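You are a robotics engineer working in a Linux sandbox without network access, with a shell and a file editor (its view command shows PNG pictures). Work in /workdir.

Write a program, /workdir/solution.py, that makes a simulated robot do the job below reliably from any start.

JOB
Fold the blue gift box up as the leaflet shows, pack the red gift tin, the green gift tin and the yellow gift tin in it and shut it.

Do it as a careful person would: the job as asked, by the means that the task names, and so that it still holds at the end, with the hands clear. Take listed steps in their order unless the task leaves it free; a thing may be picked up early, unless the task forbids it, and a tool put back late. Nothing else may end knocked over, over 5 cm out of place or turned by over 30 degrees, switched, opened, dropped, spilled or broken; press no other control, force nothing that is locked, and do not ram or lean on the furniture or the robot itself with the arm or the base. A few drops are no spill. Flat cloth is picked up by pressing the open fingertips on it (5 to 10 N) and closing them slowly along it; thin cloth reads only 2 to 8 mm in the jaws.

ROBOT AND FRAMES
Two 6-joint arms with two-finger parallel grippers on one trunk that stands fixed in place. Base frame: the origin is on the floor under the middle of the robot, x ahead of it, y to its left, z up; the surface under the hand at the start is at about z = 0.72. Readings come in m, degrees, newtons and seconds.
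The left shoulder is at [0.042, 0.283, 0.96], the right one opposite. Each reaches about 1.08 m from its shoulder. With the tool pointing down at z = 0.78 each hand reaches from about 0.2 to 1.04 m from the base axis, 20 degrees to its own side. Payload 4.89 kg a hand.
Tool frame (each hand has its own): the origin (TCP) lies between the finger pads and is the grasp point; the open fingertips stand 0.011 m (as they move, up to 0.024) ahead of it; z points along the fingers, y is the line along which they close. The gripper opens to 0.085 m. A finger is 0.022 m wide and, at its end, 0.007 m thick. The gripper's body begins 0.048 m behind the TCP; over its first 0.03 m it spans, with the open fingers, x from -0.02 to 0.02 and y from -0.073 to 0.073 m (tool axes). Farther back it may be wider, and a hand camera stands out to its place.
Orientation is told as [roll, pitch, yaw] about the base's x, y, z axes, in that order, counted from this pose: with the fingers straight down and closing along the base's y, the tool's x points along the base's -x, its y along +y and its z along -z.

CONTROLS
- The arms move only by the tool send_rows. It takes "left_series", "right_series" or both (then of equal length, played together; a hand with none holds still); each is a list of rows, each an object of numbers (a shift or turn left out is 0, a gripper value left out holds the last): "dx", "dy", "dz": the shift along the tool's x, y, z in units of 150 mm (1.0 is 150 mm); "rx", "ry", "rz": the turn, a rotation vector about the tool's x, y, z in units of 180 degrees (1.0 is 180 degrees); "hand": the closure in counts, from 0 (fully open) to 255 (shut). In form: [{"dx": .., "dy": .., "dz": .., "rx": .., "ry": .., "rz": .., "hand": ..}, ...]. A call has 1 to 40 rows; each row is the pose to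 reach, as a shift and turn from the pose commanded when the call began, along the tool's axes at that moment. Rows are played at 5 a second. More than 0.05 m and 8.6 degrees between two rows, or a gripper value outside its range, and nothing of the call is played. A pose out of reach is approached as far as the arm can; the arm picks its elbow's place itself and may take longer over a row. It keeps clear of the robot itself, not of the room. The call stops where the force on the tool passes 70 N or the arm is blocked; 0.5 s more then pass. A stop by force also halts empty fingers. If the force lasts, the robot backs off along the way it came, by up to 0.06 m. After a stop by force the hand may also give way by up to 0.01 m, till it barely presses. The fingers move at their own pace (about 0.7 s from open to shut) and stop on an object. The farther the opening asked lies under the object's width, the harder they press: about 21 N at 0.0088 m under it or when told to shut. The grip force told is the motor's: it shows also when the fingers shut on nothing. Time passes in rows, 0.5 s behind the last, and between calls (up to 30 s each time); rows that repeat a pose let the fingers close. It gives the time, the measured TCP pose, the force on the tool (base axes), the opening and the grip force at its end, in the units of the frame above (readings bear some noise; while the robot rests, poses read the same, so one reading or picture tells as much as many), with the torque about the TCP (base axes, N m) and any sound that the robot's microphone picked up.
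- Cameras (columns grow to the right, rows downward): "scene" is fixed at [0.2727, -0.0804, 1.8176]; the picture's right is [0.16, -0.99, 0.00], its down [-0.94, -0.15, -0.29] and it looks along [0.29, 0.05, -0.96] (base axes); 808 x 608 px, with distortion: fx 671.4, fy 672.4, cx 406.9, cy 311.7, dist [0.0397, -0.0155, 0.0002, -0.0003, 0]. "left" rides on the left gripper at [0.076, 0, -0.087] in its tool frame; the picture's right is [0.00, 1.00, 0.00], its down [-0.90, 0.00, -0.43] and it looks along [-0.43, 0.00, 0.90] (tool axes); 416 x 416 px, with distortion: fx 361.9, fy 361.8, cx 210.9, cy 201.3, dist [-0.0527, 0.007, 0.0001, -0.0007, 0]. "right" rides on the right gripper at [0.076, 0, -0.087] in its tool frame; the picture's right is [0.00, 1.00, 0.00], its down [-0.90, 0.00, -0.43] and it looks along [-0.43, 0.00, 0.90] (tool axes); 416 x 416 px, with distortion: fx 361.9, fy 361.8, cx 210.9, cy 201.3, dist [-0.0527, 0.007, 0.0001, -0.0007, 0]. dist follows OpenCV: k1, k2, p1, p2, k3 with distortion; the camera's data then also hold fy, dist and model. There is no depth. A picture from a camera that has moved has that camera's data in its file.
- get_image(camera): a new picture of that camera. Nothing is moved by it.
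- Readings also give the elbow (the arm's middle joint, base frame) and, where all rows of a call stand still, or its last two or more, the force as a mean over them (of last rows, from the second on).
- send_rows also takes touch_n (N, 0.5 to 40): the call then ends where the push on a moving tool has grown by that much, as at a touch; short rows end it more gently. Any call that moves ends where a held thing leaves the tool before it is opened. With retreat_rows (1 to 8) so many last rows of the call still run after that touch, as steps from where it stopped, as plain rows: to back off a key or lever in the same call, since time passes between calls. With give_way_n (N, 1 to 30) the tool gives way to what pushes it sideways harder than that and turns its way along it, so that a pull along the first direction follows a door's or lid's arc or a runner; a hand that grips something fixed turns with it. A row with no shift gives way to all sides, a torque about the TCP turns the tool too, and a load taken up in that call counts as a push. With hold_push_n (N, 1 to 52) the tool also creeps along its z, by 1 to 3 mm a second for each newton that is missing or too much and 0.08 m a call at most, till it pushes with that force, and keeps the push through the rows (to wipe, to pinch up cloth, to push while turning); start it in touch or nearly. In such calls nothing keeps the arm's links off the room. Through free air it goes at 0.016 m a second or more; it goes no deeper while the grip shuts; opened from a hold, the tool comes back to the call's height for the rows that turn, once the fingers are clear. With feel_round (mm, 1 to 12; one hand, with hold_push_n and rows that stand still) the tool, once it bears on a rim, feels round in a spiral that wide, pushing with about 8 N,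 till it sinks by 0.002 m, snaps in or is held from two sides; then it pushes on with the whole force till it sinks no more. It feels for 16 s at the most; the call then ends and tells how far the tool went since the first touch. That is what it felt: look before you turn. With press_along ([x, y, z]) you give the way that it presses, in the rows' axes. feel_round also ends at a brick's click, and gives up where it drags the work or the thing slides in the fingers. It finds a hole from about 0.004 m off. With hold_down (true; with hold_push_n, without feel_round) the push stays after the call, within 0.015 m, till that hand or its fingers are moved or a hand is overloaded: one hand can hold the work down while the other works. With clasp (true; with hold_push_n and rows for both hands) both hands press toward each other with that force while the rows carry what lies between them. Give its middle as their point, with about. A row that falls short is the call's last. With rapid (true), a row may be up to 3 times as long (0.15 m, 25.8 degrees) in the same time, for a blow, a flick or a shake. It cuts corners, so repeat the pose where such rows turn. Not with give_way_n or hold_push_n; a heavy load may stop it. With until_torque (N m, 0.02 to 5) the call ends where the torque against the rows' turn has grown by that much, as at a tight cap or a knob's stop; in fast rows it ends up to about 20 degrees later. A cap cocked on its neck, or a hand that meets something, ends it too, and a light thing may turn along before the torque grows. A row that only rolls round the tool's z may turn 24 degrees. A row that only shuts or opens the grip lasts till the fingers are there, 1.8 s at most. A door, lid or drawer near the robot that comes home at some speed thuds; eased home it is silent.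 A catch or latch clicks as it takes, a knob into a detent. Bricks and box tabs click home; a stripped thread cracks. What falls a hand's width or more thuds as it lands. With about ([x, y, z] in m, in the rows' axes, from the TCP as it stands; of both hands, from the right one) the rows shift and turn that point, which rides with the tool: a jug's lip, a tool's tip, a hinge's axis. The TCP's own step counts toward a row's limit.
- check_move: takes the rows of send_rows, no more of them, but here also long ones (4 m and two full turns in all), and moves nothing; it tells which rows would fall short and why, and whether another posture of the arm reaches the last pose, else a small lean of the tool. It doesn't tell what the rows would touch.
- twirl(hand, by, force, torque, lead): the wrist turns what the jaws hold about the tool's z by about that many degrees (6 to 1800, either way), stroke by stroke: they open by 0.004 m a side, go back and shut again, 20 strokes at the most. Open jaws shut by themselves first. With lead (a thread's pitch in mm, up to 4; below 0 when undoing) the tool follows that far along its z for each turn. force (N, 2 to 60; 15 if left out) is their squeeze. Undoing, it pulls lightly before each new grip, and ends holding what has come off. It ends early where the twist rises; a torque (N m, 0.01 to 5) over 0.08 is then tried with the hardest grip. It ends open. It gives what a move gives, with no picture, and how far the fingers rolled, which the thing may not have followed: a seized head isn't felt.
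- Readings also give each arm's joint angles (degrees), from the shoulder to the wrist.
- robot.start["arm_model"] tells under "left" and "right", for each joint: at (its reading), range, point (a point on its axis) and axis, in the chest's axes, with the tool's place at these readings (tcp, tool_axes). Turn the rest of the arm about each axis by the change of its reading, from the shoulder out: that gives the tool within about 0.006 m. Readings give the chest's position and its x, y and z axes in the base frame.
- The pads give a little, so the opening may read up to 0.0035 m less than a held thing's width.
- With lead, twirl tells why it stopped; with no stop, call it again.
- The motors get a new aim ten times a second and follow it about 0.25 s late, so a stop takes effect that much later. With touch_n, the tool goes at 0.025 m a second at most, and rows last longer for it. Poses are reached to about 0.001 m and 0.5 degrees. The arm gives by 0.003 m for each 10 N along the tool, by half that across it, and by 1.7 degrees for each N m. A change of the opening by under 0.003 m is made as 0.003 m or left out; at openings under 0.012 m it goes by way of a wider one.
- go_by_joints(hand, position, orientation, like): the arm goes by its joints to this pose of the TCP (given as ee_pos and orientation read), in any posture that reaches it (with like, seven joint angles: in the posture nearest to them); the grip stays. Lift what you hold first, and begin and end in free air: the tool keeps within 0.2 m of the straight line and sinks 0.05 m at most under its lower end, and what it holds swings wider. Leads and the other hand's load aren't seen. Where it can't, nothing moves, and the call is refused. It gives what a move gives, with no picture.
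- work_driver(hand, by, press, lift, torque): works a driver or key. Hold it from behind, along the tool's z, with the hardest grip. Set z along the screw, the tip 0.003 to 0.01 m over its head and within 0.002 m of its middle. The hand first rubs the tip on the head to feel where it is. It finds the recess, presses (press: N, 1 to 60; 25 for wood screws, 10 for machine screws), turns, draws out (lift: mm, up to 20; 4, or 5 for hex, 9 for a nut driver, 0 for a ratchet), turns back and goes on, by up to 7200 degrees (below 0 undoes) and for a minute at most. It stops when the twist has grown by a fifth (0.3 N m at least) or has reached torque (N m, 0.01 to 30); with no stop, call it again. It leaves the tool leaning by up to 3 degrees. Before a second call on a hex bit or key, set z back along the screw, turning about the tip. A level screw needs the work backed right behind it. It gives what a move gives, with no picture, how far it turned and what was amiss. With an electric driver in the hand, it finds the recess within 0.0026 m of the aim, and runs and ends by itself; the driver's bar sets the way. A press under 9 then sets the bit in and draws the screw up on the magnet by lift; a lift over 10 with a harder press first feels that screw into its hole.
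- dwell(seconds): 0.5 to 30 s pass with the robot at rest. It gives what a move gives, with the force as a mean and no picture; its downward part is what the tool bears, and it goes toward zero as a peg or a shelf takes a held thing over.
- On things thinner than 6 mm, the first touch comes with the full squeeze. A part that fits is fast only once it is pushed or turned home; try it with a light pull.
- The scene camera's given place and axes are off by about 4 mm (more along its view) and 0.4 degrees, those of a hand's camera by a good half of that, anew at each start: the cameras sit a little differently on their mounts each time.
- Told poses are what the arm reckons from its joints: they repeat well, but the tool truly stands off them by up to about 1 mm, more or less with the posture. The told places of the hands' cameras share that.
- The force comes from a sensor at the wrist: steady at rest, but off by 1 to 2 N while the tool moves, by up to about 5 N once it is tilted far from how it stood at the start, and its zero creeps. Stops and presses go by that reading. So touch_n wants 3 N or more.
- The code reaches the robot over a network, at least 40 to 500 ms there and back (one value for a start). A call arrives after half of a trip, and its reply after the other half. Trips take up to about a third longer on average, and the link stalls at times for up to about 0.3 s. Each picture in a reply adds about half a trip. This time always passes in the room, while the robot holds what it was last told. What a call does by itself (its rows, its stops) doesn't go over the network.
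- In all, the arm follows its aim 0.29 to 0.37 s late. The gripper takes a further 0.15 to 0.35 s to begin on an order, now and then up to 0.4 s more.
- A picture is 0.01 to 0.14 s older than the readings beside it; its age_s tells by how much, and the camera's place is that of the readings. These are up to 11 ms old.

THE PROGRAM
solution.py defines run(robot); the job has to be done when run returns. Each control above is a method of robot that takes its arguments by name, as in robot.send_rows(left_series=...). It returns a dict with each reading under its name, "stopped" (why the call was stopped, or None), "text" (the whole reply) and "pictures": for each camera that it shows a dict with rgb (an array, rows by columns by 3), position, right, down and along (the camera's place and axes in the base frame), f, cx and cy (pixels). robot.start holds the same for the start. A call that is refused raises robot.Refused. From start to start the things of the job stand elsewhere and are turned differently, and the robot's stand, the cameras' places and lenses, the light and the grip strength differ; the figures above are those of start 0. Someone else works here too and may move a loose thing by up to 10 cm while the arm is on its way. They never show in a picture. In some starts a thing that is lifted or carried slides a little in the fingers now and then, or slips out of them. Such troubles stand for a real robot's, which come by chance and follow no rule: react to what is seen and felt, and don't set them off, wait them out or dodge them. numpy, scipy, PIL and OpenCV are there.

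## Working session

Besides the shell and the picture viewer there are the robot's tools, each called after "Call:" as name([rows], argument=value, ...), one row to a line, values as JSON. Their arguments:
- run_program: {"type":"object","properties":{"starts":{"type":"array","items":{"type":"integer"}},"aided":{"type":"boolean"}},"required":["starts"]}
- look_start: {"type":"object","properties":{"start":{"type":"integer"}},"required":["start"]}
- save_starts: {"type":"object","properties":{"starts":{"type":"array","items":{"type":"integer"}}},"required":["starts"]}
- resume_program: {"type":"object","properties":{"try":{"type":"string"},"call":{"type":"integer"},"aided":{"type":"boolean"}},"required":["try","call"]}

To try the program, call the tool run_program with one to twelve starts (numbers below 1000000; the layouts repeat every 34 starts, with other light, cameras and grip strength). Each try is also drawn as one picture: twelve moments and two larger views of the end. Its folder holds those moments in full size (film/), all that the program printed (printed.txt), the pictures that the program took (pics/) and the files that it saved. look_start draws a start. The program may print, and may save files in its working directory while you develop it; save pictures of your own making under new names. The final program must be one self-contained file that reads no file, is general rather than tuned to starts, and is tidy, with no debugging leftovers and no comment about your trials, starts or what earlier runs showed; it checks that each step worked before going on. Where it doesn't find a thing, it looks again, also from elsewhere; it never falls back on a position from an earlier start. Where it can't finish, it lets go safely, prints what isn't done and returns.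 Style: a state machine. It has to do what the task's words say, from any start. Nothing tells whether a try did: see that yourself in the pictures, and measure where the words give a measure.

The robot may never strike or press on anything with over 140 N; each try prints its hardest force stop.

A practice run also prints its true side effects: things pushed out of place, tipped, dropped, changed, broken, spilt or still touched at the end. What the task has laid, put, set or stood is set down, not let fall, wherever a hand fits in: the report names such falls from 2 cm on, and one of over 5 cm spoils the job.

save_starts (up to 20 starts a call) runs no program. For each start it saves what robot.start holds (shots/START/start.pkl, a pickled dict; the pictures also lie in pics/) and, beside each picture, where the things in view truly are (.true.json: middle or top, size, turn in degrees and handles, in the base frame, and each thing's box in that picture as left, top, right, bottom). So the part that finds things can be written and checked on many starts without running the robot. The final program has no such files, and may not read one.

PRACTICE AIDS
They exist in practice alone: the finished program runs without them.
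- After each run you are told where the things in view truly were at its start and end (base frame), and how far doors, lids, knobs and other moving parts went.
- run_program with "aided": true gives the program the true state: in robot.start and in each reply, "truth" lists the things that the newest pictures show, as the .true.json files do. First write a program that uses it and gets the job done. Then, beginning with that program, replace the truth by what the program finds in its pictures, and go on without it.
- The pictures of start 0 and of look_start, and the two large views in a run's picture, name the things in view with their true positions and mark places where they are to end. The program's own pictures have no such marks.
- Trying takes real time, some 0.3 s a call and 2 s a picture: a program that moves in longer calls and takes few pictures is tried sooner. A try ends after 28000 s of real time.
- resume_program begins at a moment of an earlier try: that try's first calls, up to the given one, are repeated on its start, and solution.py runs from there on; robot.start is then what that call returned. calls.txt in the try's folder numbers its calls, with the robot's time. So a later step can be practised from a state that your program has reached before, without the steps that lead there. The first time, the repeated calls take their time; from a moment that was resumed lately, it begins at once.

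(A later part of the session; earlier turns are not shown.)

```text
truly, parts that move: blue gift box right inner wall turns from 90 (shut) to 0 (open) degrees: 0 at the start, -0.1 to 139.6 on the way, 85.5 at the end; blue gift box right wall top turns from 90 (shut) to 0 (open) degrees: -0 at the start, -0 to 94.4 on the way, 93.7 at the end; blue gift box right outer wall turns from 90 (shut) to 0 (open) degrees: -0 at the start, -0.1 to 90.7 on the way, 89.5 at the end; blue gift box right front ear turns from 90 (shut) to 0 (open) degrees: -0 at the start, -67.8 to 148 on the way, 89.6 at the end; blue gift box right back ear turns from 90 (shut) to 0 (open) degrees: -0 at the start, -23.2 to 143.8 on the way, 89.6 at the end; blue gift box left inner wall turns from 90 (shut) to 0 (open) degrees: 0 at the start, -0.2 to 139.1 on the way, 85.4 at the end; blue gift box left wall top turns from 90 (shut) to 0 (open) degrees: 0 at the start, 0 to 95.4 on the way, 93.8 at the end; blue gift box left back ear turns from 90 (shut) to 0 (open) degrees: 0 at the start, -22.5 to 143.7 on the way, 89.6 at the end
Done: the box is folded, packed and shut.

start 209: the program ran to its end; ended at 783 s after 279 calls; force stops 0; side effects: none; picture: runs/037_start209/film.png
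truly, at the start (base frame, m): blue gift box middle [0.886, 0.015, 0.721], turned 66.0 degrees; red gift tin middle [0.632, -0.147, 0.731], turned -48.0 degrees; blue gift box inside top [0.882, 0.016, 0.722], turned 66.0 degrees; green gift tin middle [0.654, -0.305, 0.731], turned 97.0 degrees; yellow gift tin middle [0.95, 0.335, 0.731], turned -33.0 degrees; blue gift box right lid wing middle [0.766, 0.206, 0.721], turned to 0.0 degrees (shut 90.0, open 0.0); blue gift box tuck flap middle [0.638, 0.124, 0.721], turned to 0.0 degrees (shut 90.0, open 0.0); blue gift box left inner wall middle [0.806, -0.167, 0.721], turned to 0.0 degrees (shut 90.0, open 0.0); blue gift box lid middle [0.718, 0.089, 0.721], turned to 0.0 degrees (shut 90.0, open 0.0); blue gift box left wall top middle [0.817, -0.141, 0.721], turned to 0.0 degrees (shut 90.0, open 0.0); blue gift box left back ear middle [0.745, -0.079, 0.721], turned to 0.0 degrees (shut 90.0, open 0.0); blue gift box left outer wall middle [0.828, -0.115, 0.721], turned to 0.0 degrees (shut 90.0, open 0.0); blue gift box right back ear middle [0.86, 0.182, 0.721], turned to 0.0 degrees (shut 90.0, open 0.0); blue gift box left lid wing middle [0.664, -0.026, 0.721], turned to 0.0 degrees (shut 90.0, open 0.0); blue gift box left front ear middle [0.911, -0.152, 0.721], turned to -0.0 degrees (shut 90.0, open 0.0); blue gift box back wall middle [0.801, 0.052, 0.721], turned to -0.0 degrees (shut 90.0, open 0.0)
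truly, at the end (base frame, m): blue gift box left wall top middle [0.653, 0.114, 0.773], turned to 94.1 degrees (shut 90.0, open 0.0); blue gift box right wall top middle [0.651, -0.114, 0.773], turned to 93.0 degrees (shut 90.0, open 0.0); blue gift box left front ear middle [0.616, 0.114, 0.746], turned to 89.6 degrees (shut 90.0, open 0.0); blue gift box left lid wing middle [0.65, 0.108, 0.751], turned to 88.8 degrees (shut 90.0, open 0.0); blue gift box right lid wing middle [0.649, -0.108, 0.751], turned to 88.8 degrees (shut 90.0, open 0.0); blue gift box left outer wall middle [0.653, 0.116, 0.747], turned to 89.5 degrees (shut 90.0, open 0.0); blue gift box right outer wall middle [0.651, -0.116, 0.747], turned to 89.5 degrees (shut 90.0, open 0.0); blue gift box left inner wall middle [0.653, 0.111, 0.747], turned to 85.1 degrees (shut 90.0, open 0.0); blue gift box right inner wall middle [0.651, -0.111, 0.747], turned to 86.1 degrees (shut 90.0, open 0.0); blue gift box lid middle [0.652, 0.0, 0.771], turned to 90.9 degrees (shut 90.0, open 0.0); blue gift box front wall middle [0.586, 0.0, 0.747], turned to 89.2 degrees (shut 90.0, open 0.0); blue gift box tuck flap middle [0.588, 0.0, 0.746], turned to 88.6 degrees (shut 90.0, open 0.0); blue gift box back wall middle [0.718, -0.001, 0.747], turned to 90.9 degrees (shut 90.0, open 0.0)
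truly, parts that move: blue gift box right lid wing turns from 90 (shut) to 0 (open) degrees: 0 at the start, -1.3 to 172 on the way, 88.8 at the end; blue gift box tuck flap turns from 90 (shut) to 0 (open) degrees: 0 at the start, 0 to 138.2 on the way, 88.6 at the end; blue gift box left inner wall turns from 90 (shut) to 0 (open) degrees: 0 at the start, -0.3 to 126.3 on the way, 85.1 at the end; blue gift box lid turns from 90 (shut) to 0 (open) degrees: 0 at the start, -76.4 to 90.9 on the way, 90.9 at the end; blue gift box left wall top turns from 90 (shut) to 0 (open) degrees: 0 at the start, 0 to 95.5 on the way, 94.1 at the end; blue gift box left back ear turns from 90 (shut) to 0 (open) degrees: 0 at the start, -22.8 to 144.1 on the way, 89.6 at the end; blue gift box left outer wall turns from 90 (shut) to 0 (open) degrees: 0 at the start, 0 to 90.5 on the way, 89.5 at the end; blue gift box right back ear turns from 90 (shut) to 0 (open) degrees: 0 at the start, -23.5 to 145.5 on the way, 89.6 at the end
pack: the jaws missed the tin
Done: the box is folded, packed and shut.

start 210: the program ran to its end; ended at 659 s after 231 calls; force stops 0; side effects: none; picture: runs/037_start210/film.png
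truly, at the start (base frame, m): blue gift box middle [0.581, -0.063, 0.721], turned -80.0 degrees; red gift tin middle [0.764, -0.347, 0.731], turned 84.0 degrees; blue gift box inside top [0.585, -0.062, 0.722], turned -80.0 degrees; green gift tin middle [0.649, -0.5, 0.731], turned -166.0 degrees; yellow gift tin middle [0.623, 0.284, 0.731], turned -135.0 degrees; blue gift box left inner wall middle [0.545, 0.132, 0.721], turned to 0.0 degrees (shut 90.0, open 0.0); blue gift box left wall top middle [0.55, 0.104, 0.721], turned to 0.0 degrees (shut 90.0, open 0.0); blue gift box left outer wall middle [0.555, 0.077, 0.721], turned to 0.0 degrees (shut 90.0, open 0.0); blue gift box left front ear middle [0.466, 0.061, 0.721], turned to -0.0 degrees (shut 90.0, open 0.0); blue gift box left back ear middle [0.644, 0.094, 0.721], turned to 0.0 degrees (shut 90.0, open 0.0); blue gift box left lid wing middle [0.741, 0.096, 0.721], turned to 0.0 degrees (shut 90.0, open 0.0); blue gift box right inner wall middle [0.617, -0.258, 0.721], turned to 0.0 degrees (shut 90.0, open 0.0); blue gift box front wall middle [0.491, -0.08, 0.721], turned to 0.0 degrees (shut 90.0, open 0.0); blue gift box back wall middle [0.672, -0.046, 0.721], turned to -0.0 degrees (shut 90.0, open 0.0); blue gift box right wall top middle [0.612, -0.231, 0.721], turned to 0.0 degrees (shut 90.0, open 0.0); blue gift box right outer wall middle [0.607, -0.203, 0.721], turned to 0.0 degrees (shut 90.0, open 0.0)
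truly, at the end (base frame, m): blue gift box left wall top middle [0.55, 0.113, 0.773], turned to 95.6 degrees (shut 90.0, open 0.0); blue gift box right wall top middle [0.554, -0.114, 0.773], turned to 90.9 degrees (shut 90.0, open 0.0); blue gift box right front ear middle [0.517, -0.115, 0.746], turned to 89.6 degrees (shut 90.0, open 0.0); blue gift box left lid wing middle [0.547, 0.107, 0.751], turned to 89.6 degrees (shut 90.0, open 0.0); blue gift box right lid wing middle [0.551, -0.108, 0.751], turned to 88.8 degrees (shut 90.0, open 0.0); blue gift box left outer wall middle [0.55, 0.116, 0.747], turned to 89.5 degrees (shut 90.0, open 0.0); blue gift box right outer wall middle [0.554, -0.116, 0.747], turned to 89.5 degrees (shut 90.0, open 0.0); blue gift box left inner wall middle [0.55, 0.11, 0.747], turned to 83.6 degrees (shut 90.0, open 0.0); blue gift box right inner wall middle [0.554, -0.111, 0.747], turned to 88.3 degrees (shut 90.0, open 0.0); blue gift box lid middle [0.552, 0.0, 0.771], turned to 90.5 degrees (shut 90.0, open 0.0); blue gift box front wall middle [0.486, -0.002, 0.747], turned to 89.2 degrees (shut 90.0, open 0.0); blue gift box tuck flap middle [0.488, -0.002, 0.746], turned to 89.0 degrees (shut 90.0, open 0.0); blue gift box back wall middle [0.618, 0.001, 0.747], turned to 91.3 degrees (shut 90.0, open 0.0)
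truly, parts that move: blue gift box left inner wall turns from 90 (shut) to 0 (open) degrees: 0 at the start, -0.1 to 137.1 on the way, 83.6 at the end; blue gift box left wall top turns from 90 (shut) to 0 (open) degrees: 0 at the start, 0 to 96.8 on the way, 95.6 at the end; blue gift box left outer wall turns from 90 (shut) to 0 (open) degrees: 0 at the start, 0 to 90.6 on the way, 89.5 at the end; blue gift box left front ear turns from 90 (shut) to 0 (open) degrees: -0 at the start, -69.6 to 148 on the way, 89.6 at the end; blue gift box left back ear turns from 90 (shut) to 0 (open) degrees: 0 at the start, -22.4 to 142.6 on the way, 89.6 at the end; blue gift box left lid wing turns from 90 (shut) to 0 (open) degrees: 0 at the start, 0 to 170.8 on the way, 89.6 at the end; blue gift box right inner wall turns from 90 (shut) to 0 (open) degrees: 0 at the start, -0.6 to 135.6 on the way, 88.3 at the end; blue gift box front wall turns from 90 (shut) to 0 (open) degrees: 0 at the start, 0 to 162.2 on the way, 89.2 at the end
Done: the box is folded, packed and shut.

start 212: the program ran to its end; ended at 627 s after 240 calls; force stops 0; side effects: none; picture: runs/037_start212/film.png
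truly, at the start (base frame, m): blue gift box middle [0.688, 0.062, 0.721], turned -87.0 degrees; red gift tin middle [0.702, -0.225, 0.731], turned -2.0 degrees; blue gift box inside top [0.692, 0.062, 0.722], turned -87.0 degrees; green gift tin middle [0.867, -0.227, 0.731], turned -158.0 degrees; yellow gift tin middle [0.857, 0.414, 0.731], turned -108.0 degrees; blue gift box right inner wall middle [0.698, -0.136, 0.721], turned to 0.0 degrees (shut 90.0, open 0.0); blue gift box right front ear middle [0.604, -0.085, 0.721], turned to -0.0 degrees (shut 90.0, open 0.0); blue gift box right wall top middle [0.696, -0.108, 0.721], turned to 0.0 degrees (shut 90.0, open 0.0); blue gift box right outer wall middle [0.695, -0.08, 0.721], turned to 0.0 degrees (shut 90.0, open 0.0); blue gift box left inner wall middle [0.679, 0.26, 0.721], turned to 0.0 degrees (shut 90.0, open 0.0); blue gift box left wall top middle [0.68, 0.232, 0.721], turned to 0.0 degrees (shut 90.0, open 0.0); blue gift box left front ear middle [0.591, 0.2, 0.721], turned to -0.0 degrees (shut 90.0, open 0.0); blue gift box left outer wall middle [0.681, 0.203, 0.721], turned to 0.0 degrees (shut 90.0, open 0.0); blue gift box right back ear middle [0.785, -0.077, 0.721], turned to 0.0 degrees (shut 90.0, open 0.0); blue gift box left back ear middle [0.772, 0.209, 0.721], turned to 0.0 degrees (shut 90.0, open 0.0); blue gift box front wall middle [0.596, 0.057, 0.721], turned to 0.0 degrees (shut 90.0, open 0.0)
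truly, at the end (base frame, m): blue gift box right wall top middle [0.652, -0.115, 0.773], turned to 90.5 degrees (shut 90.0, open 0.0); blue gift box left wall top middle [0.653, 0.113, 0.773], turned to 95.6 degrees (shut 90.0, open 0.0); blue gift box right lid wing middle [0.65, -0.109, 0.751], turned to 88.8 degrees (shut 90.0, open 0.0); blue gift box left lid wing middle [0.65, 0.107, 0.751], turned to 88.8 degrees (shut 90.0, open 0.0); blue gift box right outer wall middle [0.652, -0.117, 0.747], turned to 89.5 degrees (shut 90.0, open 0.0); blue gift box left outer wall middle [0.653, 0.115, 0.747], turned to 89.5 degrees (shut 90.0, open 0.0); blue gift box right inner wall middle [0.652, -0.112, 0.747], turned to 88.7 degrees (shut 90.0, open 0.0); blue gift box left inner wall middle [0.653, 0.11, 0.747], turned to 83.6 degrees (shut 90.0, open 0.0); blue gift box lid middle [0.653, -0.001, 0.771], turned to 90.7 degrees (shut 90.0, open 0.0); blue gift box front wall middle [0.586, -0.001, 0.747], turned to 89.2 degrees (shut 90.0, open 0.0); blue gift box tuck flap middle [0.588, -0.001, 0.746], turned to 88.9 degrees (shut 90.0, open 0.0); blue gift box back wall middle [0.718, -0.001, 0.747], turned to 91.2 degrees (shut 90.0, open 0.0)
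truly, parts that move: blue gift box right inner wall turns from 90 (shut) to 0 (open) degrees: 0 at the start, -0.1 to 137.9 on the way, 88.7 at the end; blue gift box right front ear turns from 90 (shut) to 0 (open) degrees: -0 at the start, -70.4 to 149 on the way, 89.6 at the end; blue gift box right wall top turns from 90 (shut) to 0 (open) degrees: 0 at the start, 0 to 95.6 on the way, 90.5 at the end; blue gift box right outer wall turns from 90 (shut) to 0 (open) degrees: 0 at the start, -0.1 to 92.3 on the way, 89.5 at the end; blue gift box left inner wall turns from 90 (shut) to 0 (open) degrees: 0 at the start, -0.1 to 136.9 on the way, 83.6 at the end; blue gift box left wall top turns from 90 (shut) to 0 (open) degrees: 0 at the start, 0 to 96.5 on the way, 95.6 at the end; blue gift box left front ear turns from 90 (shut) to 0 (open) degrees: -0 at the start, -70.4 to 147.3 on the way, 89.6 at the end; blue gift box left outer wall turns from 90 (shut) to 0 (open) degrees: 0 at the start, 0 to 90.6 on the way, 89.5 at the end
Done: the box is folded, packed and shut.

start 213: the program ran to its end; ended at 684 s after 238 calls; force stops 0; side effects: none; picture: runs/037_start213/film.png
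truly, at the start (base frame, m): blue gift box middle [0.679, 0.104, 0.721], turned -82.0 degrees; red gift tin middle [0.717, -0.243, 0.731], turned 51.0 degrees; blue gift box inside top [0.683, 0.104, 0.722], turned -82.0 degrees; green gift tin middle [0.604, -0.269, 0.731], turned 96.0 degrees; yellow gift tin middle [0.754, 0.447, 0.731], turned -21.0 degrees; blue gift box left inner wall middle [0.652, 0.3, 0.721], turned to 0.0 degrees (shut 90.0, open 0.0); blue gift box left wall top middle [0.656, 0.273, 0.721], turned to 0.0 degrees (shut 90.0, open 0.0); blue gift box left outer wall middle [0.66, 0.244, 0.721], turned to 0.0 degrees (shut 90.0, open 0.0); blue gift box left back ear middle [0.749, 0.258, 0.721], turned to 0.0 degrees (shut 90.0, open 0.0); blue gift box left front ear middle [0.57, 0.233, 0.721], turned to -0.0 degrees (shut 90.0, open 0.0); blue gift box left lid wing middle [0.846, 0.255, 0.721], turned to 0.0 degrees (shut 90.0, open 0.0); blue gift box right front ear middle [0.609, -0.05, 0.721], turned to -0.0 degrees (shut 90.0, open 0.0); blue gift box back wall middle [0.77, 0.117, 0.721], turned to -0.0 degrees (shut 90.0, open 0.0); blue gift box right inner wall middle [0.707, -0.092, 0.721], turned to 0.0 degrees (shut 90.0, open 0.0); blue gift box right wall top middle [0.703, -0.065, 0.721], turned to 0.0 degrees (shut 90.0, open 0.0); blue gift box front wall middle [0.588, 0.091, 0.721], turned to 0.0 degrees (shut 90.0, open 0.0)
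truly, at the end (base frame, m): blue gift box left wall top middle [0.604, 0.115, 0.773], turned to 94.3 degrees (shut 90.0, open 0.0); blue gift box right wall top middle [0.6, -0.113, 0.773], turned to 93.8 degrees (shut 90.0, open 0.0); blue gift box left front ear middle [0.567, 0.115, 0.746], turned to 89.6 degrees (shut 90.0, open 0.0); blue gift box right front ear middle [0.563, -0.112, 0.746], turned to 89.6 degrees (shut 90.0, open 0.0); blue gift box left lid wing middle [0.601, 0.109, 0.751], turned to 88.8 degrees (shut 90.0, open 0.0); blue gift box right lid wing middle [0.597, -0.107, 0.751], turned to 88.8 degrees (shut 90.0, open 0.0); blue gift box left outer wall middle [0.604, 0.117, 0.747], turned to 89.5 degrees (shut 90.0, open 0.0); blue gift box right outer wall middle [0.6, -0.115, 0.747], turned to 89.5 degrees (shut 90.0, open 0.0); blue gift box left inner wall middle [0.604, 0.112, 0.747], turned to 84.9 degrees (shut 90.0, open 0.0); blue gift box right inner wall middle [0.6, -0.11, 0.747], turned to 85.4 degrees (shut 90.0, open 0.0); blue gift box lid middle [0.602, 0.001, 0.771], turned to 90.6 degrees (shut 90.0, open 0.0); blue gift box front wall middle [0.536, 0.002, 0.747], turned to 89.2 degrees (shut 90.0, open 0.0); blue gift box tuck flap middle [0.538, 0.002, 0.746], turned to 88.9 degrees (shut 90.0, open 0.0); blue gift box back wall middle [0.668, 0.0, 0.747], turned to 91.2 degrees (shut 90.0, open 0.0)
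truly, parts that move: blue gift box left inner wall turns from 90 (shut) to 0 (open) degrees: 0 at the start, 0 to 138.4 on the way, 84.9 at the end; blue gift box left wall top turns from 90 (shut) to 0 (open) degrees: 0 at the start, 0 to 95.5 on the way, 94.3 at the end; blue gift box left outer wall turns from 90 (shut) to 0 (open) degrees: 0 at the start, 0 to 90.6 on the way, 89.5 at the end; blue gift box left back ear turns from 90 (shut) to 0 (open) degrees: 0 at the start, -23.1 to 145.5 on the way, 89.6 at the end; blue gift box left front ear turns from 90 (shut) to 0 (open) degrees: -0 at the start, -71.5 to 146.3 on the way, 89.6 at the end; blue gift box left lid wing turns from 90 (shut) to 0 (open) degrees: 0 at the start, 0 to 170.2 on the way, 88.8 at the end; blue gift box right front ear turns from 90 (shut) to 0 (open) degrees: -0 at the start, -71.5 to 145.7 on the way, 89.6 at the end; blue gift box back wall turns from 90 (shut) to 0 (open) degrees: -0 at the start, -1 to 153.6 on the way, 91.2 at the end
Done: the box is folded, packed and shut.

start 214: the program ran to its end; ended at 632 s after 235 calls; force stops 0; side effects: none; picture: runs/037_start214/film.png
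truly, at the start (base frame, m): blue gift box middle [0.634, 0.033, 0.721], turned -82.0 degrees; red gift tin middle [0.55, -0.461, 0.731], turned -175.0 degrees; blue gift box inside top [0.638, 0.034, 0.722], turned -82.0 degrees; green gift tin middle [0.542, -0.31, 0.731], turned -4.0 degrees; yellow gift tin middle [0.772, 0.285, 0.731], turned -139.0 degrees; blue gift box left back ear middle [0.703, 0.188, 0.721], turned to 0.0 degrees (shut 90.0, open 0.0); blue gift box right front ear middle [0.566, -0.121, 0.721], turned to -0.0 degrees (shut 90.0, open 0.0); blue gift box right inner wall middle [0.663, -0.163, 0.721], turned to 0.0 degrees (shut 90.0, open 0.0); blue gift box left wall top middle [0.61, 0.202, 0.721], turned to 0.0 degrees (shut 90.0, open 0.0); blue gift box left inner wall middle [0.606, 0.23, 0.721], turned to 0.0 degrees (shut 90.0, open 0.0); blue gift box left outer wall middle [0.614, 0.174, 0.721], turned to 0.0 degrees (shut 90.0, open 0.0); blue gift box right wall top middle [0.659, -0.135, 0.721], turned to 0.0 degrees (shut 90.0, open 0.0); blue gift box right outer wall middle [0.655, -0.107, 0.721], turned to 0.0 degrees (shut 90.0, open 0.0); blue gift box left lid wing middle [0.8, 0.186, 0.721], turned to 0.0 degrees (shut 90.0, open 0.0); blue gift box left front ear middle [0.524, 0.161, 0.721], turned to -0.0 degrees (shut 90.0, open 0.0); blue gift box back wall middle [0.726, 0.047, 0.721], turned to -0.0 degrees (shut 90.0, open 0.0)
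truly, at the end (base frame, m): blue gift box inside top [0.551, 0.0, 0.722], turned -91.0 degrees; blue gift box right wall top middle [0.545, -0.113, 0.773], turned to 91.1 degrees (shut 90.0, open 0.0); blue gift box left wall top middle [0.548, 0.114, 0.773], turned to 94.8 degrees (shut 90.0, open 0.0); blue gift box right front ear middle [0.508, -0.113, 0.746], turned to 89.6 degrees (shut 90.0, open 0.0); blue gift box left front ear middle [0.511, 0.114, 0.746], turned to 89.6 degrees (shut 90.0, open 0.0); blue gift box right lid wing middle [0.542, -0.107, 0.751], turned to 89.3 degrees (shut 90.0, open 0.0); blue gift box left lid wing middle [0.546, 0.108, 0.751], turned to 88.8 degrees (shut 90.0, open 0.0); blue gift box right outer wall middle [0.545, -0.116, 0.747], turned to 89.5 degrees (shut 90.0, open 0.0); blue gift box left outer wall middle [0.548, 0.116, 0.747], turned to 89.5 degrees (shut 90.0, open 0.0); blue gift box right inner wall middle [0.545, -0.111, 0.747], turned to 88.1 degrees (shut 90.0, open 0.0); blue gift box left inner wall middle [0.548, 0.111, 0.747], turned to 84.4 degrees (shut 90.0, open 0.0); blue gift box lid middle [0.547, 0.0, 0.771], turned to 90.7 degrees (shut 90.0, open 0.0); blue gift box front wall middle [0.48, 0.001, 0.747], turned to 89.2 degrees (shut 90.0, open 0.0); blue gift box tuck flap middle [0.482, 0.001, 0.746], turned to 88.8 degrees (shut 90.0, open 0.0); blue gift box back wall middle [0.612, -0.001, 0.747], turned to 91.1 degrees (shut 90.0, open 0.0)
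truly, parts that move: blue gift box left back ear turns from 90 (shut) to 0 (open) degrees: 0 at the start, -23 to 143.7 on the way, 89.6 at the end; blue gift box right front ear turns from 90 (shut) to 0 (open) degrees: -0 at the start, -70 to 147 on the way, 89.6 at the end; blue gift box right inner wall turns from 90 (shut) to 0 (open) degrees: 0 at the start, 0 to 136.6 on the way, 88.1 at the end; blue gift box left wall top turns from 90 (shut) to 0 (open) degrees: 0 at the start, 0 to 95.6 on the way, 94.8 at the end; blue gift box left inner wall turns from 90 (shut) to 0 (open) degrees: 0 at the start, 0 to 134.3 on the way, 84.4 at the end; blue gift box left outer wall turns from 90 (shut) to 0 (open) degrees: 0 at the start, 0 to 90.5 on the way, 89.5 at the end; blue gift box right wall top turns from 90 (shut) to 0 (open) degrees: 0 at the start, 0 to 95.8 on the way, 91.1 at the end; blue gift box right outer wall turns from 90 (shut) to 0 (open) degrees: 0 at the start, -0.1 to 91.5 on the way, 89.5 at the end
Done: the box is folded, packed and shut.

start 215: the program ran to its end; ended at 690 s after 249 calls; force stops 0; side effects: none; picture: runs/037_start215/film.png
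truly, at the start (base frame, m): blue gift box middle [0.642, 0.016, 0.721], turned -104.0 degrees; red gift tin middle [0.606, -0.268, 0.731], turned -161.0 degrees; blue gift box inside top [0.646, 0.015, 0.722], turned -104.0 degrees; green gift tin middle [0.821, -0.266, 0.731], turned -62.0 degrees; yellow gift tin middle [0.568, 0.322, 0.731], turned -125.0 degrees; blue gift box left front ear middle [0.588, 0.176, 0.721], turned to -0.0 degrees (shut 90.0, open 0.0); blue gift box left outer wall middle [0.676, 0.154, 0.721], turned to 0.0 degrees (shut 90.0, open 0.0); blue gift box left wall top middle [0.683, 0.181, 0.721], turned to 0.0 degrees (shut 90.0, open 0.0); blue gift box left inner wall middle [0.689, 0.209, 0.721], turned to 0.0 degrees (shut 90.0, open 0.0); blue gift box front wall middle [0.553, 0.038, 0.721], turned to 0.0 degrees (shut 90.0, open 0.0); blue gift box right inner wall middle [0.595, -0.176, 0.721], turned to 0.0 degrees (shut 90.0, open 0.0); blue gift box left back ear middle [0.764, 0.133, 0.721], turned to 0.0 degrees (shut 90.0, open 0.0); blue gift box right wall top middle [0.601, -0.149, 0.721], turned to 0.0 degrees (shut 90.0, open 0.0); blue gift box right front ear middle [0.52, -0.101, 0.721], turned to -0.0 degrees (shut 90.0, open 0.0); blue gift box right outer wall middle [0.608, -0.122, 0.721], turned to 0.0 degrees (shut 90.0, open 0.0); blue gift box back wall middle [0.731, -0.006, 0.721], turned to -0.0 degrees (shut 90.0, open 0.0)
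truly, at the end (base frame, m): blue gift box middle [0.597, 0.0, 0.721], turned -90.0 degrees; blue gift box right wall top middle [0.598, -0.114, 0.773], turned to 92.3 degrees (shut 90.0, open 0.0); blue gift box left wall top middle [0.597, 0.114, 0.773], turned to 93.9 degrees (shut 90.0, open 0.0); blue gift box right front ear middle [0.56, -0.114, 0.746], turned to 89.6 degrees (shut 90.0, open 0.0); blue gift box right lid wing middle [0.595, -0.107, 0.751], turned to 91.1 degrees (shut 90.0, open 0.0); blue gift box left lid wing middle [0.595, 0.108, 0.751], turned to 88.9 degrees (shut 90.0, open 0.0); blue gift box right outer wall middle [0.598, -0.116, 0.747], turned to 89.5 degrees (shut 90.0, open 0.0); blue gift box left outer wall middle [0.597, 0.116, 0.747], turned to 89.5 degrees (shut 90.0, open 0.0); blue gift box right inner wall middle [0.598, -0.111, 0.747], turned to 86.9 degrees (shut 90.0, open 0.0); blue gift box left inner wall middle [0.597, 0.111, 0.747], turned to 85.3 degrees (shut 90.0, open 0.0); blue gift box lid middle [0.598, 0.0, 0.771], turned to 90.8 degrees (shut 90.0, open 0.0); blue gift box front wall middle [0.531, 0.0, 0.747], turned to 89.2 degrees (shut 90.0, open 0.0); blue gift box tuck flap middle [0.533, 0.0, 0.746], turned to 88.7 degrees (shut 90.0, open 0.0); blue gift box back wall middle [0.663, 0.0, 0.747], turned to 91.0 degrees (shut 90.0, open 0.0)
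truly, parts that move: blue gift box left front ear turns from 90 (shut) to 0 (open) degrees: -0 at the start, -64.5 to 147.3 on the way, 89.6 at the end; blue gift box left outer wall turns from 90 (shut) to 0 (open) degrees: 0 at the start, 0 to 90.5 on the way, 89.5 at the end; blue gift box left wall top turns from 90 (shut) to 0 (open) degrees: 0 at the start, 0 to 95.4 on the way, 93.9 at the end; blue gift box left inner wall turns from 90 (shut) to 0 (open) degrees: 0 at the start, 0 to 134.3 on the way, 85.3 at the end; blue gift box front wall turns from 90 (shut) to 0 (open) degrees: 0 at the start, 0 to 161 on the way, 89.2 at the end; blue gift box right inner wall turns from 90 (shut) to 0 (open) degrees: 0 at the start, -0.2 to 106.8 on the way, 86.9 at the end; blue gift box left back ear turns from 90 (shut) to 0 (open) degrees: 0 at the start, -22.9 to 142.9 on the way, 89.6 at the end; blue gift box right wall top turns from 90 (shut) to 0 (open) degrees: 0 at the start, 0 to 95 on the way, 92.3 at the end
Done: the box is folded, packed and shut.

start 219: the program ran to its end; ended at 616 s after 223 calls; force stops 0; side effects: none; picture: runs/037_start219/film.png
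truly, at the start (base frame, m): blue gift box middle [0.646, 0.04, 0.721], turned -83.0 degrees; red gift tin middle [0.629, -0.222, 0.731], turned 4.0 degrees; blue gift box inside top [0.65, 0.04, 0.722], turned -83.0 degrees; green gift tin middle [0.756, -0.289, 0.731], turned 55.0 degrees; yellow gift tin middle [0.76, 0.346, 0.731], turned -151.0 degrees; blue gift box left front ear middle [0.539, 0.171, 0.721], turned to -0.0 degrees (shut 90.0, open 0.0); blue gift box right front ear middle [0.574, -0.113, 0.721], turned to -0.0 degrees (shut 90.0, open 0.0); blue gift box left wall top middle [0.626, 0.209, 0.721], turned to 0.0 degrees (shut 90.0, open 0.0); blue gift box left inner wall middle [0.622, 0.237, 0.721], turned to 0.0 degrees (shut 90.0, open 0.0); blue gift box left outer wall middle [0.629, 0.181, 0.721], turned to 0.0 degrees (shut 90.0, open 0.0); blue gift box right inner wall middle [0.67, -0.157, 0.721], turned to 0.0 degrees (shut 90.0, open 0.0); blue gift box right wall top middle [0.667, -0.129, 0.721], turned to 0.0 degrees (shut 90.0, open 0.0); blue gift box right outer wall middle [0.663, -0.101, 0.721], turned to 0.0 degrees (shut 90.0, open 0.0); blue gift box front wall middle [0.555, 0.029, 0.721], turned to 0.0 degrees (shut 90.0, open 0.0); blue gift box left back ear middle [0.719, 0.192, 0.721], turned to 0.0 degrees (shut 90.0, open 0.0); blue gift box right back ear middle [0.753, -0.091, 0.721], turned to 0.0 degrees (shut 90.0, open 0.0)
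truly, at the end (base frame, m): blue gift box left wall top middle [0.649, 0.114, 0.773], turned to 93.7 degrees (shut 90.0, open 0.0); blue gift box right wall top middle [0.65, -0.113, 0.773], turned to 93.8 degrees (shut 90.0, open 0.0); blue gift box left lid wing middle [0.647, 0.108, 0.751], turned to 89.0 degrees (shut 90.0, open 0.0); blue gift box right lid wing middle [0.647, -0.107, 0.751], turned to 88.8 degrees (shut 90.0, open 0.0); blue gift box left outer wall middle [0.649, 0.117, 0.747], turned to 89.5 degrees (shut 90.0, open 0.0); blue gift box right outer wall middle [0.65, -0.115, 0.747], turned to 89.5 degrees (shut 90.0, open 0.0); blue gift box left inner wall middle [0.649, 0.112, 0.747], turned to 85.5 degrees (shut 90.0, open 0.0); blue gift box right inner wall middle [0.65, -0.11, 0.747], turned to 85.4 degrees (shut 90.0, open 0.0); blue gift box lid middle [0.65, 0.001, 0.771], turned to 90.8 degrees (shut 90.0, open 0.0); blue gift box front wall middle [0.583, 0.0, 0.747], turned to 89.2 degrees (shut 90.0, open 0.0); blue gift box tuck flap middle [0.586, 0.0, 0.746], turned to 88.7 degrees (shut 90.0, open 0.0); blue gift box back wall middle [0.715, 0.001, 0.747], turned to 91.0 degrees (shut 90.0, open 0.0)
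truly, parts that move: blue gift box left front ear turns from 90 (shut) to 0 (open) degrees: -0 at the start, -71.6 to 146.3 on the way, 89.6 at the end; blue gift box right front ear turns from 90 (shut) to 0 (open) degrees: -0 at the start, -71.6 to 148.6 on the way, 89.6 at the end; blue gift box left wall top turns from 90 (shut) to 0 (open) degrees: 0 at the start, 0 to 95 on the way, 93.7 at the end; blue gift box left inner wall turns from 90 (shut) to 0 (open) degrees: 0 at the start, 0 to 137.9 on the way, 85.5 at the end; blue gift box left outer wall turns from 90 (shut) to 0 (open) degrees: 0 at the start, 0 to 90.6 on the way, 89.5 at the end; blue gift box right inner wall turns from 90 (shut) to 0 (open) degrees: 0 at the start, -0.1 to 136.5 on the way, 85.4 at the end; blue gift box right wall top turns from 90 (shut) to 0 (open) degrees: 0 at the start, 0 to 95.3 on the way, 93.8 at the end; blue gift box right outer wall turns from 90 (shut) to 0 (open) degrees: 0 at the start, -0.1 to 90.9 on the way, 89.5 at the end
Done: the box is folded, packed and shut.

start 220: the program ran to its end; ended at 609 s after 216 calls; force stops 0; side effects: none; picture: runs/037_start220/film.png
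truly, at the start (base frame, m): blue gift box middle [0.696, -0.051, 0.721], turned -59.0 degrees; red gift tin middle [0.808, -0.519, 0.731], turned 33.0 degrees; blue gift box inside top [0.7, -0.049, 0.722], turned -59.0 degrees; green gift tin middle [0.823, -0.39, 0.731], turned -50.0 degrees; yellow gift tin middle [0.77, 0.383, 0.731], turned -145.0 degrees; blue gift box left inner wall middle [0.595, 0.12, 0.721], turned to 0.0 degrees (shut 90.0, open 0.0); blue gift box left wall top middle [0.61, 0.096, 0.721], turned to 0.0 degrees (shut 90.0, open 0.0); blue gift box left outer wall middle [0.624, 0.071, 0.721], turned to 0.0 degrees (shut 90.0, open 0.0); blue gift box left front ear middle [0.546, 0.026, 0.721], turned to -0.0 degrees (shut 90.0, open 0.0); blue gift box left back ear middle [0.702, 0.118, 0.721], turned to 0.0 degrees (shut 90.0, open 0.0); blue gift box front wall middle [0.617, -0.098, 0.721], turned to 0.0 degrees (shut 90.0, open 0.0); blue gift box right front ear middle [0.691, -0.22, 0.721], turned to -0.0 degrees (shut 90.0, open 0.0); blue gift box left lid wing middle [0.792, 0.153, 0.721], turned to 0.0 degrees (shut 90.0, open 0.0); blue gift box back wall middle [0.776, -0.004, 0.721], turned to -0.0 degrees (shut 90.0, open 0.0); blue gift box right inner wall middle [0.797, -0.222, 0.721], turned to 0.0 degrees (shut 90.0, open 0.0); blue gift box right wall top middle [0.783, -0.198, 0.721], turned to 0.0 degrees (shut 90.0, open 0.0)
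truly, at the end (base frame, m): blue gift box middle [0.644, -0.002, 0.721], turned -92.0 degrees; blue gift box left wall top middle [0.649, 0.111, 0.773], turned to 94.3 degrees (shut 90.0, open 0.0); blue gift box right wall top middle [0.639, -0.116, 0.773], turned to 92.7 degrees (shut 90.0, open 0.0); blue gift box left lid wing middle [0.646, 0.106, 0.751], turned to 88.8 degrees (shut 90.0, open 0.0); blue gift box right lid wing middle [0.637, -0.11, 0.751], turned to 89.9 degrees (shut 90.0, open 0.0); blue gift box left outer wall middle [0.649, 0.114, 0.747], turned to 89.5 degrees (shut 90.0, open 0.0); blue gift box right outer wall middle [0.639, -0.118, 0.747], turned to 89.5 degrees (shut 90.0, open 0.0); blue gift box left inner wall middle [0.648, 0.108, 0.747], turned to 84.8 degrees (shut 90.0, open 0.0); blue gift box right inner wall middle [0.639, -0.113, 0.747], turned to 86.5 degrees (shut 90.0, open 0.0); blue gift box lid middle [0.644, -0.002, 0.771], turned to 90.7 degrees (shut 90.0, open 0.0); blue gift box front wall middle [0.578, 0.0, 0.747], turned to 89.2 degrees (shut 90.0, open 0.0); blue gift box tuck flap middle [0.58, 0.0, 0.746], turned to 88.8 degrees (shut 90.0, open 0.0); blue gift box back wall middle [0.709, -0.005, 0.747], turned to 91.1 degrees (shut 90.0, open 0.0)
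truly, parts that move: blue gift box left inner wall turns from 90 (shut) to 0 (open) degrees: 0 at the start, 0 to 106.1 on the way, 84.8 at the end; blue gift box left wall top turns from 90 (shut) to 0 (open) degrees: 0 at the start, 0 to 100.2 on the way, 94.3 at the end; blue gift box left outer wall turns from 90 (shut) to 0 (open) degrees: 0 at the start, 0 to 90.1 on the way, 89.5 at the end; blue gift box left front ear turns from 90 (shut) to 0 (open) degrees: -0 at the start, -71.6 to 147.3 on the way, 89.6 at the end; blue gift box left back ear turns from 90 (shut) to 0 (open) degrees: 0 at the start, -22.8 to 144.4 on the way, 89.6 at the end; blue gift box front wall turns from 90 (shut) to 0 (open) degrees: 0 at the start, 0 to 162.7 on the way, 89.2 at the end; blue gift box right front ear turns from 90 (shut) to 0 (open) degrees: -0 at the start, -71.6 to 147.9 on the way, 89.6 at the end; blue gift box left lid wing turns from 90 (shut) to 0 (open) degrees: 0 at the start, 0 to 168.3 on the way, 88.8 at the end
Done: the box is folded, packed and shut.

start 222: the program ran to its end; ended at 642 s after 244 calls; force stops 0; side effects: none; picture: runs/037_start222/film.png
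truly, at the start (base frame, m): blue gift box middle [0.648, 0.002, 0.721], turned -53.0 degrees; red gift tin middle [0.57, -0.252, 0.731], turned -95.0 degrees; blue gift box inside top [0.651, 0.004, 0.722], turned -53.0 degrees; green gift tin middle [0.7, -0.361, 0.731], turned -15.0 degrees; yellow gift tin middle [0.571, 0.338, 0.731], turned 152.0 degrees; blue gift box right front ear middle [0.661, -0.167, 0.721], turned to -0.0 degrees (shut 90.0, open 0.0); blue gift box left back ear middle [0.635, 0.17, 0.721], turned to 0.0 degrees (shut 90.0, open 0.0); blue gift box left wall top middle [0.546, 0.138, 0.721], turned to 0.0 degrees (shut 90.0, open 0.0); blue gift box left outer wall middle [0.563, 0.115, 0.721], turned to 0.0 degrees (shut 90.0, open 0.0); blue gift box left inner wall middle [0.529, 0.16, 0.721], turned to 0.0 degrees (shut 90.0, open 0.0); blue gift box left lid wing middle [0.721, 0.215, 0.721], turned to 0.0 degrees (shut 90.0, open 0.0); blue gift box left front ear middle [0.49, 0.062, 0.721], turned to -0.0 degrees (shut 90.0, open 0.0); blue gift box back wall middle [0.722, 0.057, 0.721], turned to -0.0 degrees (shut 90.0, open 0.0); blue gift box right inner wall middle [0.767, -0.157, 0.721], turned to 0.0 degrees (shut 90.0, open 0.0); blue gift box right wall top middle [0.75, -0.134, 0.721], turned to 0.0 degrees (shut 90.0, open 0.0); blue gift box right outer wall middle [0.733, -0.112, 0.721], turned to 0.0 degrees (shut 90.0, open 0.0)
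truly, at the end (base frame, m): blue gift box left wall top middle [0.557, 0.115, 0.773], turned to 93.8 degrees (shut 90.0, open 0.0); blue gift box right wall top middle [0.558, -0.112, 0.773], turned to 90.0 degrees (shut 90.0, open 0.0); blue gift box left lid wing middle [0.554, 0.109, 0.751], turned to 90.0 degrees (shut 90.0, open 0.0); blue gift box right lid wing middle [0.555, -0.106, 0.751], turned to 88.8 degrees (shut 90.0, open 0.0); blue gift box left outer wall middle [0.557, 0.118, 0.747], turned to 89.5 degrees (shut 90.0, open 0.0); blue gift box right outer wall middle [0.558, -0.114, 0.747], turned to 89.5 degrees (shut 90.0, open 0.0); blue gift box right inner wall middle [0.558, -0.109, 0.747], turned to 89.2 degrees (shut 90.0, open 0.0); blue gift box left inner wall middle [0.557, 0.113, 0.747], turned to 85.4 degrees (shut 90.0, open 0.0); blue gift box lid middle [0.557, 0.002, 0.771], turned to 90.7 degrees (shut 90.0, open 0.0); blue gift box front wall middle [0.491, 0.001, 0.747], turned to 89.2 degrees (shut 90.0, open 0.0); blue gift box tuck flap middle [0.493, 0.001, 0.746], turned to 88.9 degrees (shut 90.0, open 0.0); blue gift box back wall middle [0.623, 0.002, 0.747], turned to 91.2 degrees (shut 90.0, open 0.0)
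truly, parts that move: blue gift box right front ear turns from 90 (shut) to 0 (open) degrees: -0 at the start, -68.5 to 148.2 on the way, 89.6 at the end; blue gift box left back ear turns from 90 (shut) to 0 (open) degrees: 0 at the start, -22.2 to 142.9 on the way, 89.6 at the end; blue gift box left wall top turns from 90 (shut) to 0 (open) degrees: 0 at the start, 0 to 95.4 on the way, 93.8 at the end; blue gift box left outer wall turns from 90 (shut) to 0 (open) degrees: 0 at the start, 0 to 90.5 on the way, 89.5 at the end; blue gift box left inner wall turns from 90 (shut) to 0 (open) degrees: 0 at the start, -1.2 to 134 on the way, 85.4 at the end; blue gift box left lid wing turns from 90 (shut) to 0 (open) degrees: 0 at the start, 0 to 171.7 on the way, 90 at the end; blue gift box left front ear turns from 90 (shut) to 0 (open) degrees: -0 at the start, -68.5 to 146.4 on the way, 89.6 at the end; blue gift box back wall turns from 90 (shut) to 0 (open) degrees: -0 at the start, -1.1 to 153.2 on the way, 91.2 at the end
clear_tins: the jaws missed the tin
pack: a move was stopped: stopped in row 10 (right hand): the held thing left the tool; the commanded pose is now the measured one
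Done: the box is folded, packed and shut.
```

```bash
cd /workdir/dev; cp ../solution.py old/solution_037.py; ls ../runs/037_start205/pics | tail -14 | tr '\n' ' '; cat > chk.py <<'EOF'
import sys,glob,cv2,numpy as np
ims=[]
for d in sorted(glob.glob(f"/workdir/runs/{sys.argv[1]}_start*")):
    P=sorted(glob.glob(d+"/pics/*_right.png"))
    a,b=(cv2.resize(cv2.imread(f),(290,290),interpolation=cv2.INTER_AREA) for f in (P[-2],P[-1]))
    ims.append(cv2.putText(np.hstack([a,b]),d.split("start")[1],(5,22),0,0.8,(0,255,255),2))
ims+=[ims[0]*0]*(-len(ims)%3)
cv2.imwrite("../v/a.png",np.vstack([np.hstack(ims[i:i+3]) for i in range(0,len(ims),3)]))
EOF
python3 chk.py 037
```

```text
245_right.json 245_right.png 254_scene.json 254_scene.png 255_left.json 255_left.png 256_right.json 256_right.png 269_scene.json 269_scene.png 270_left.json 270_left.png 271_right.json 271_right.png 
```

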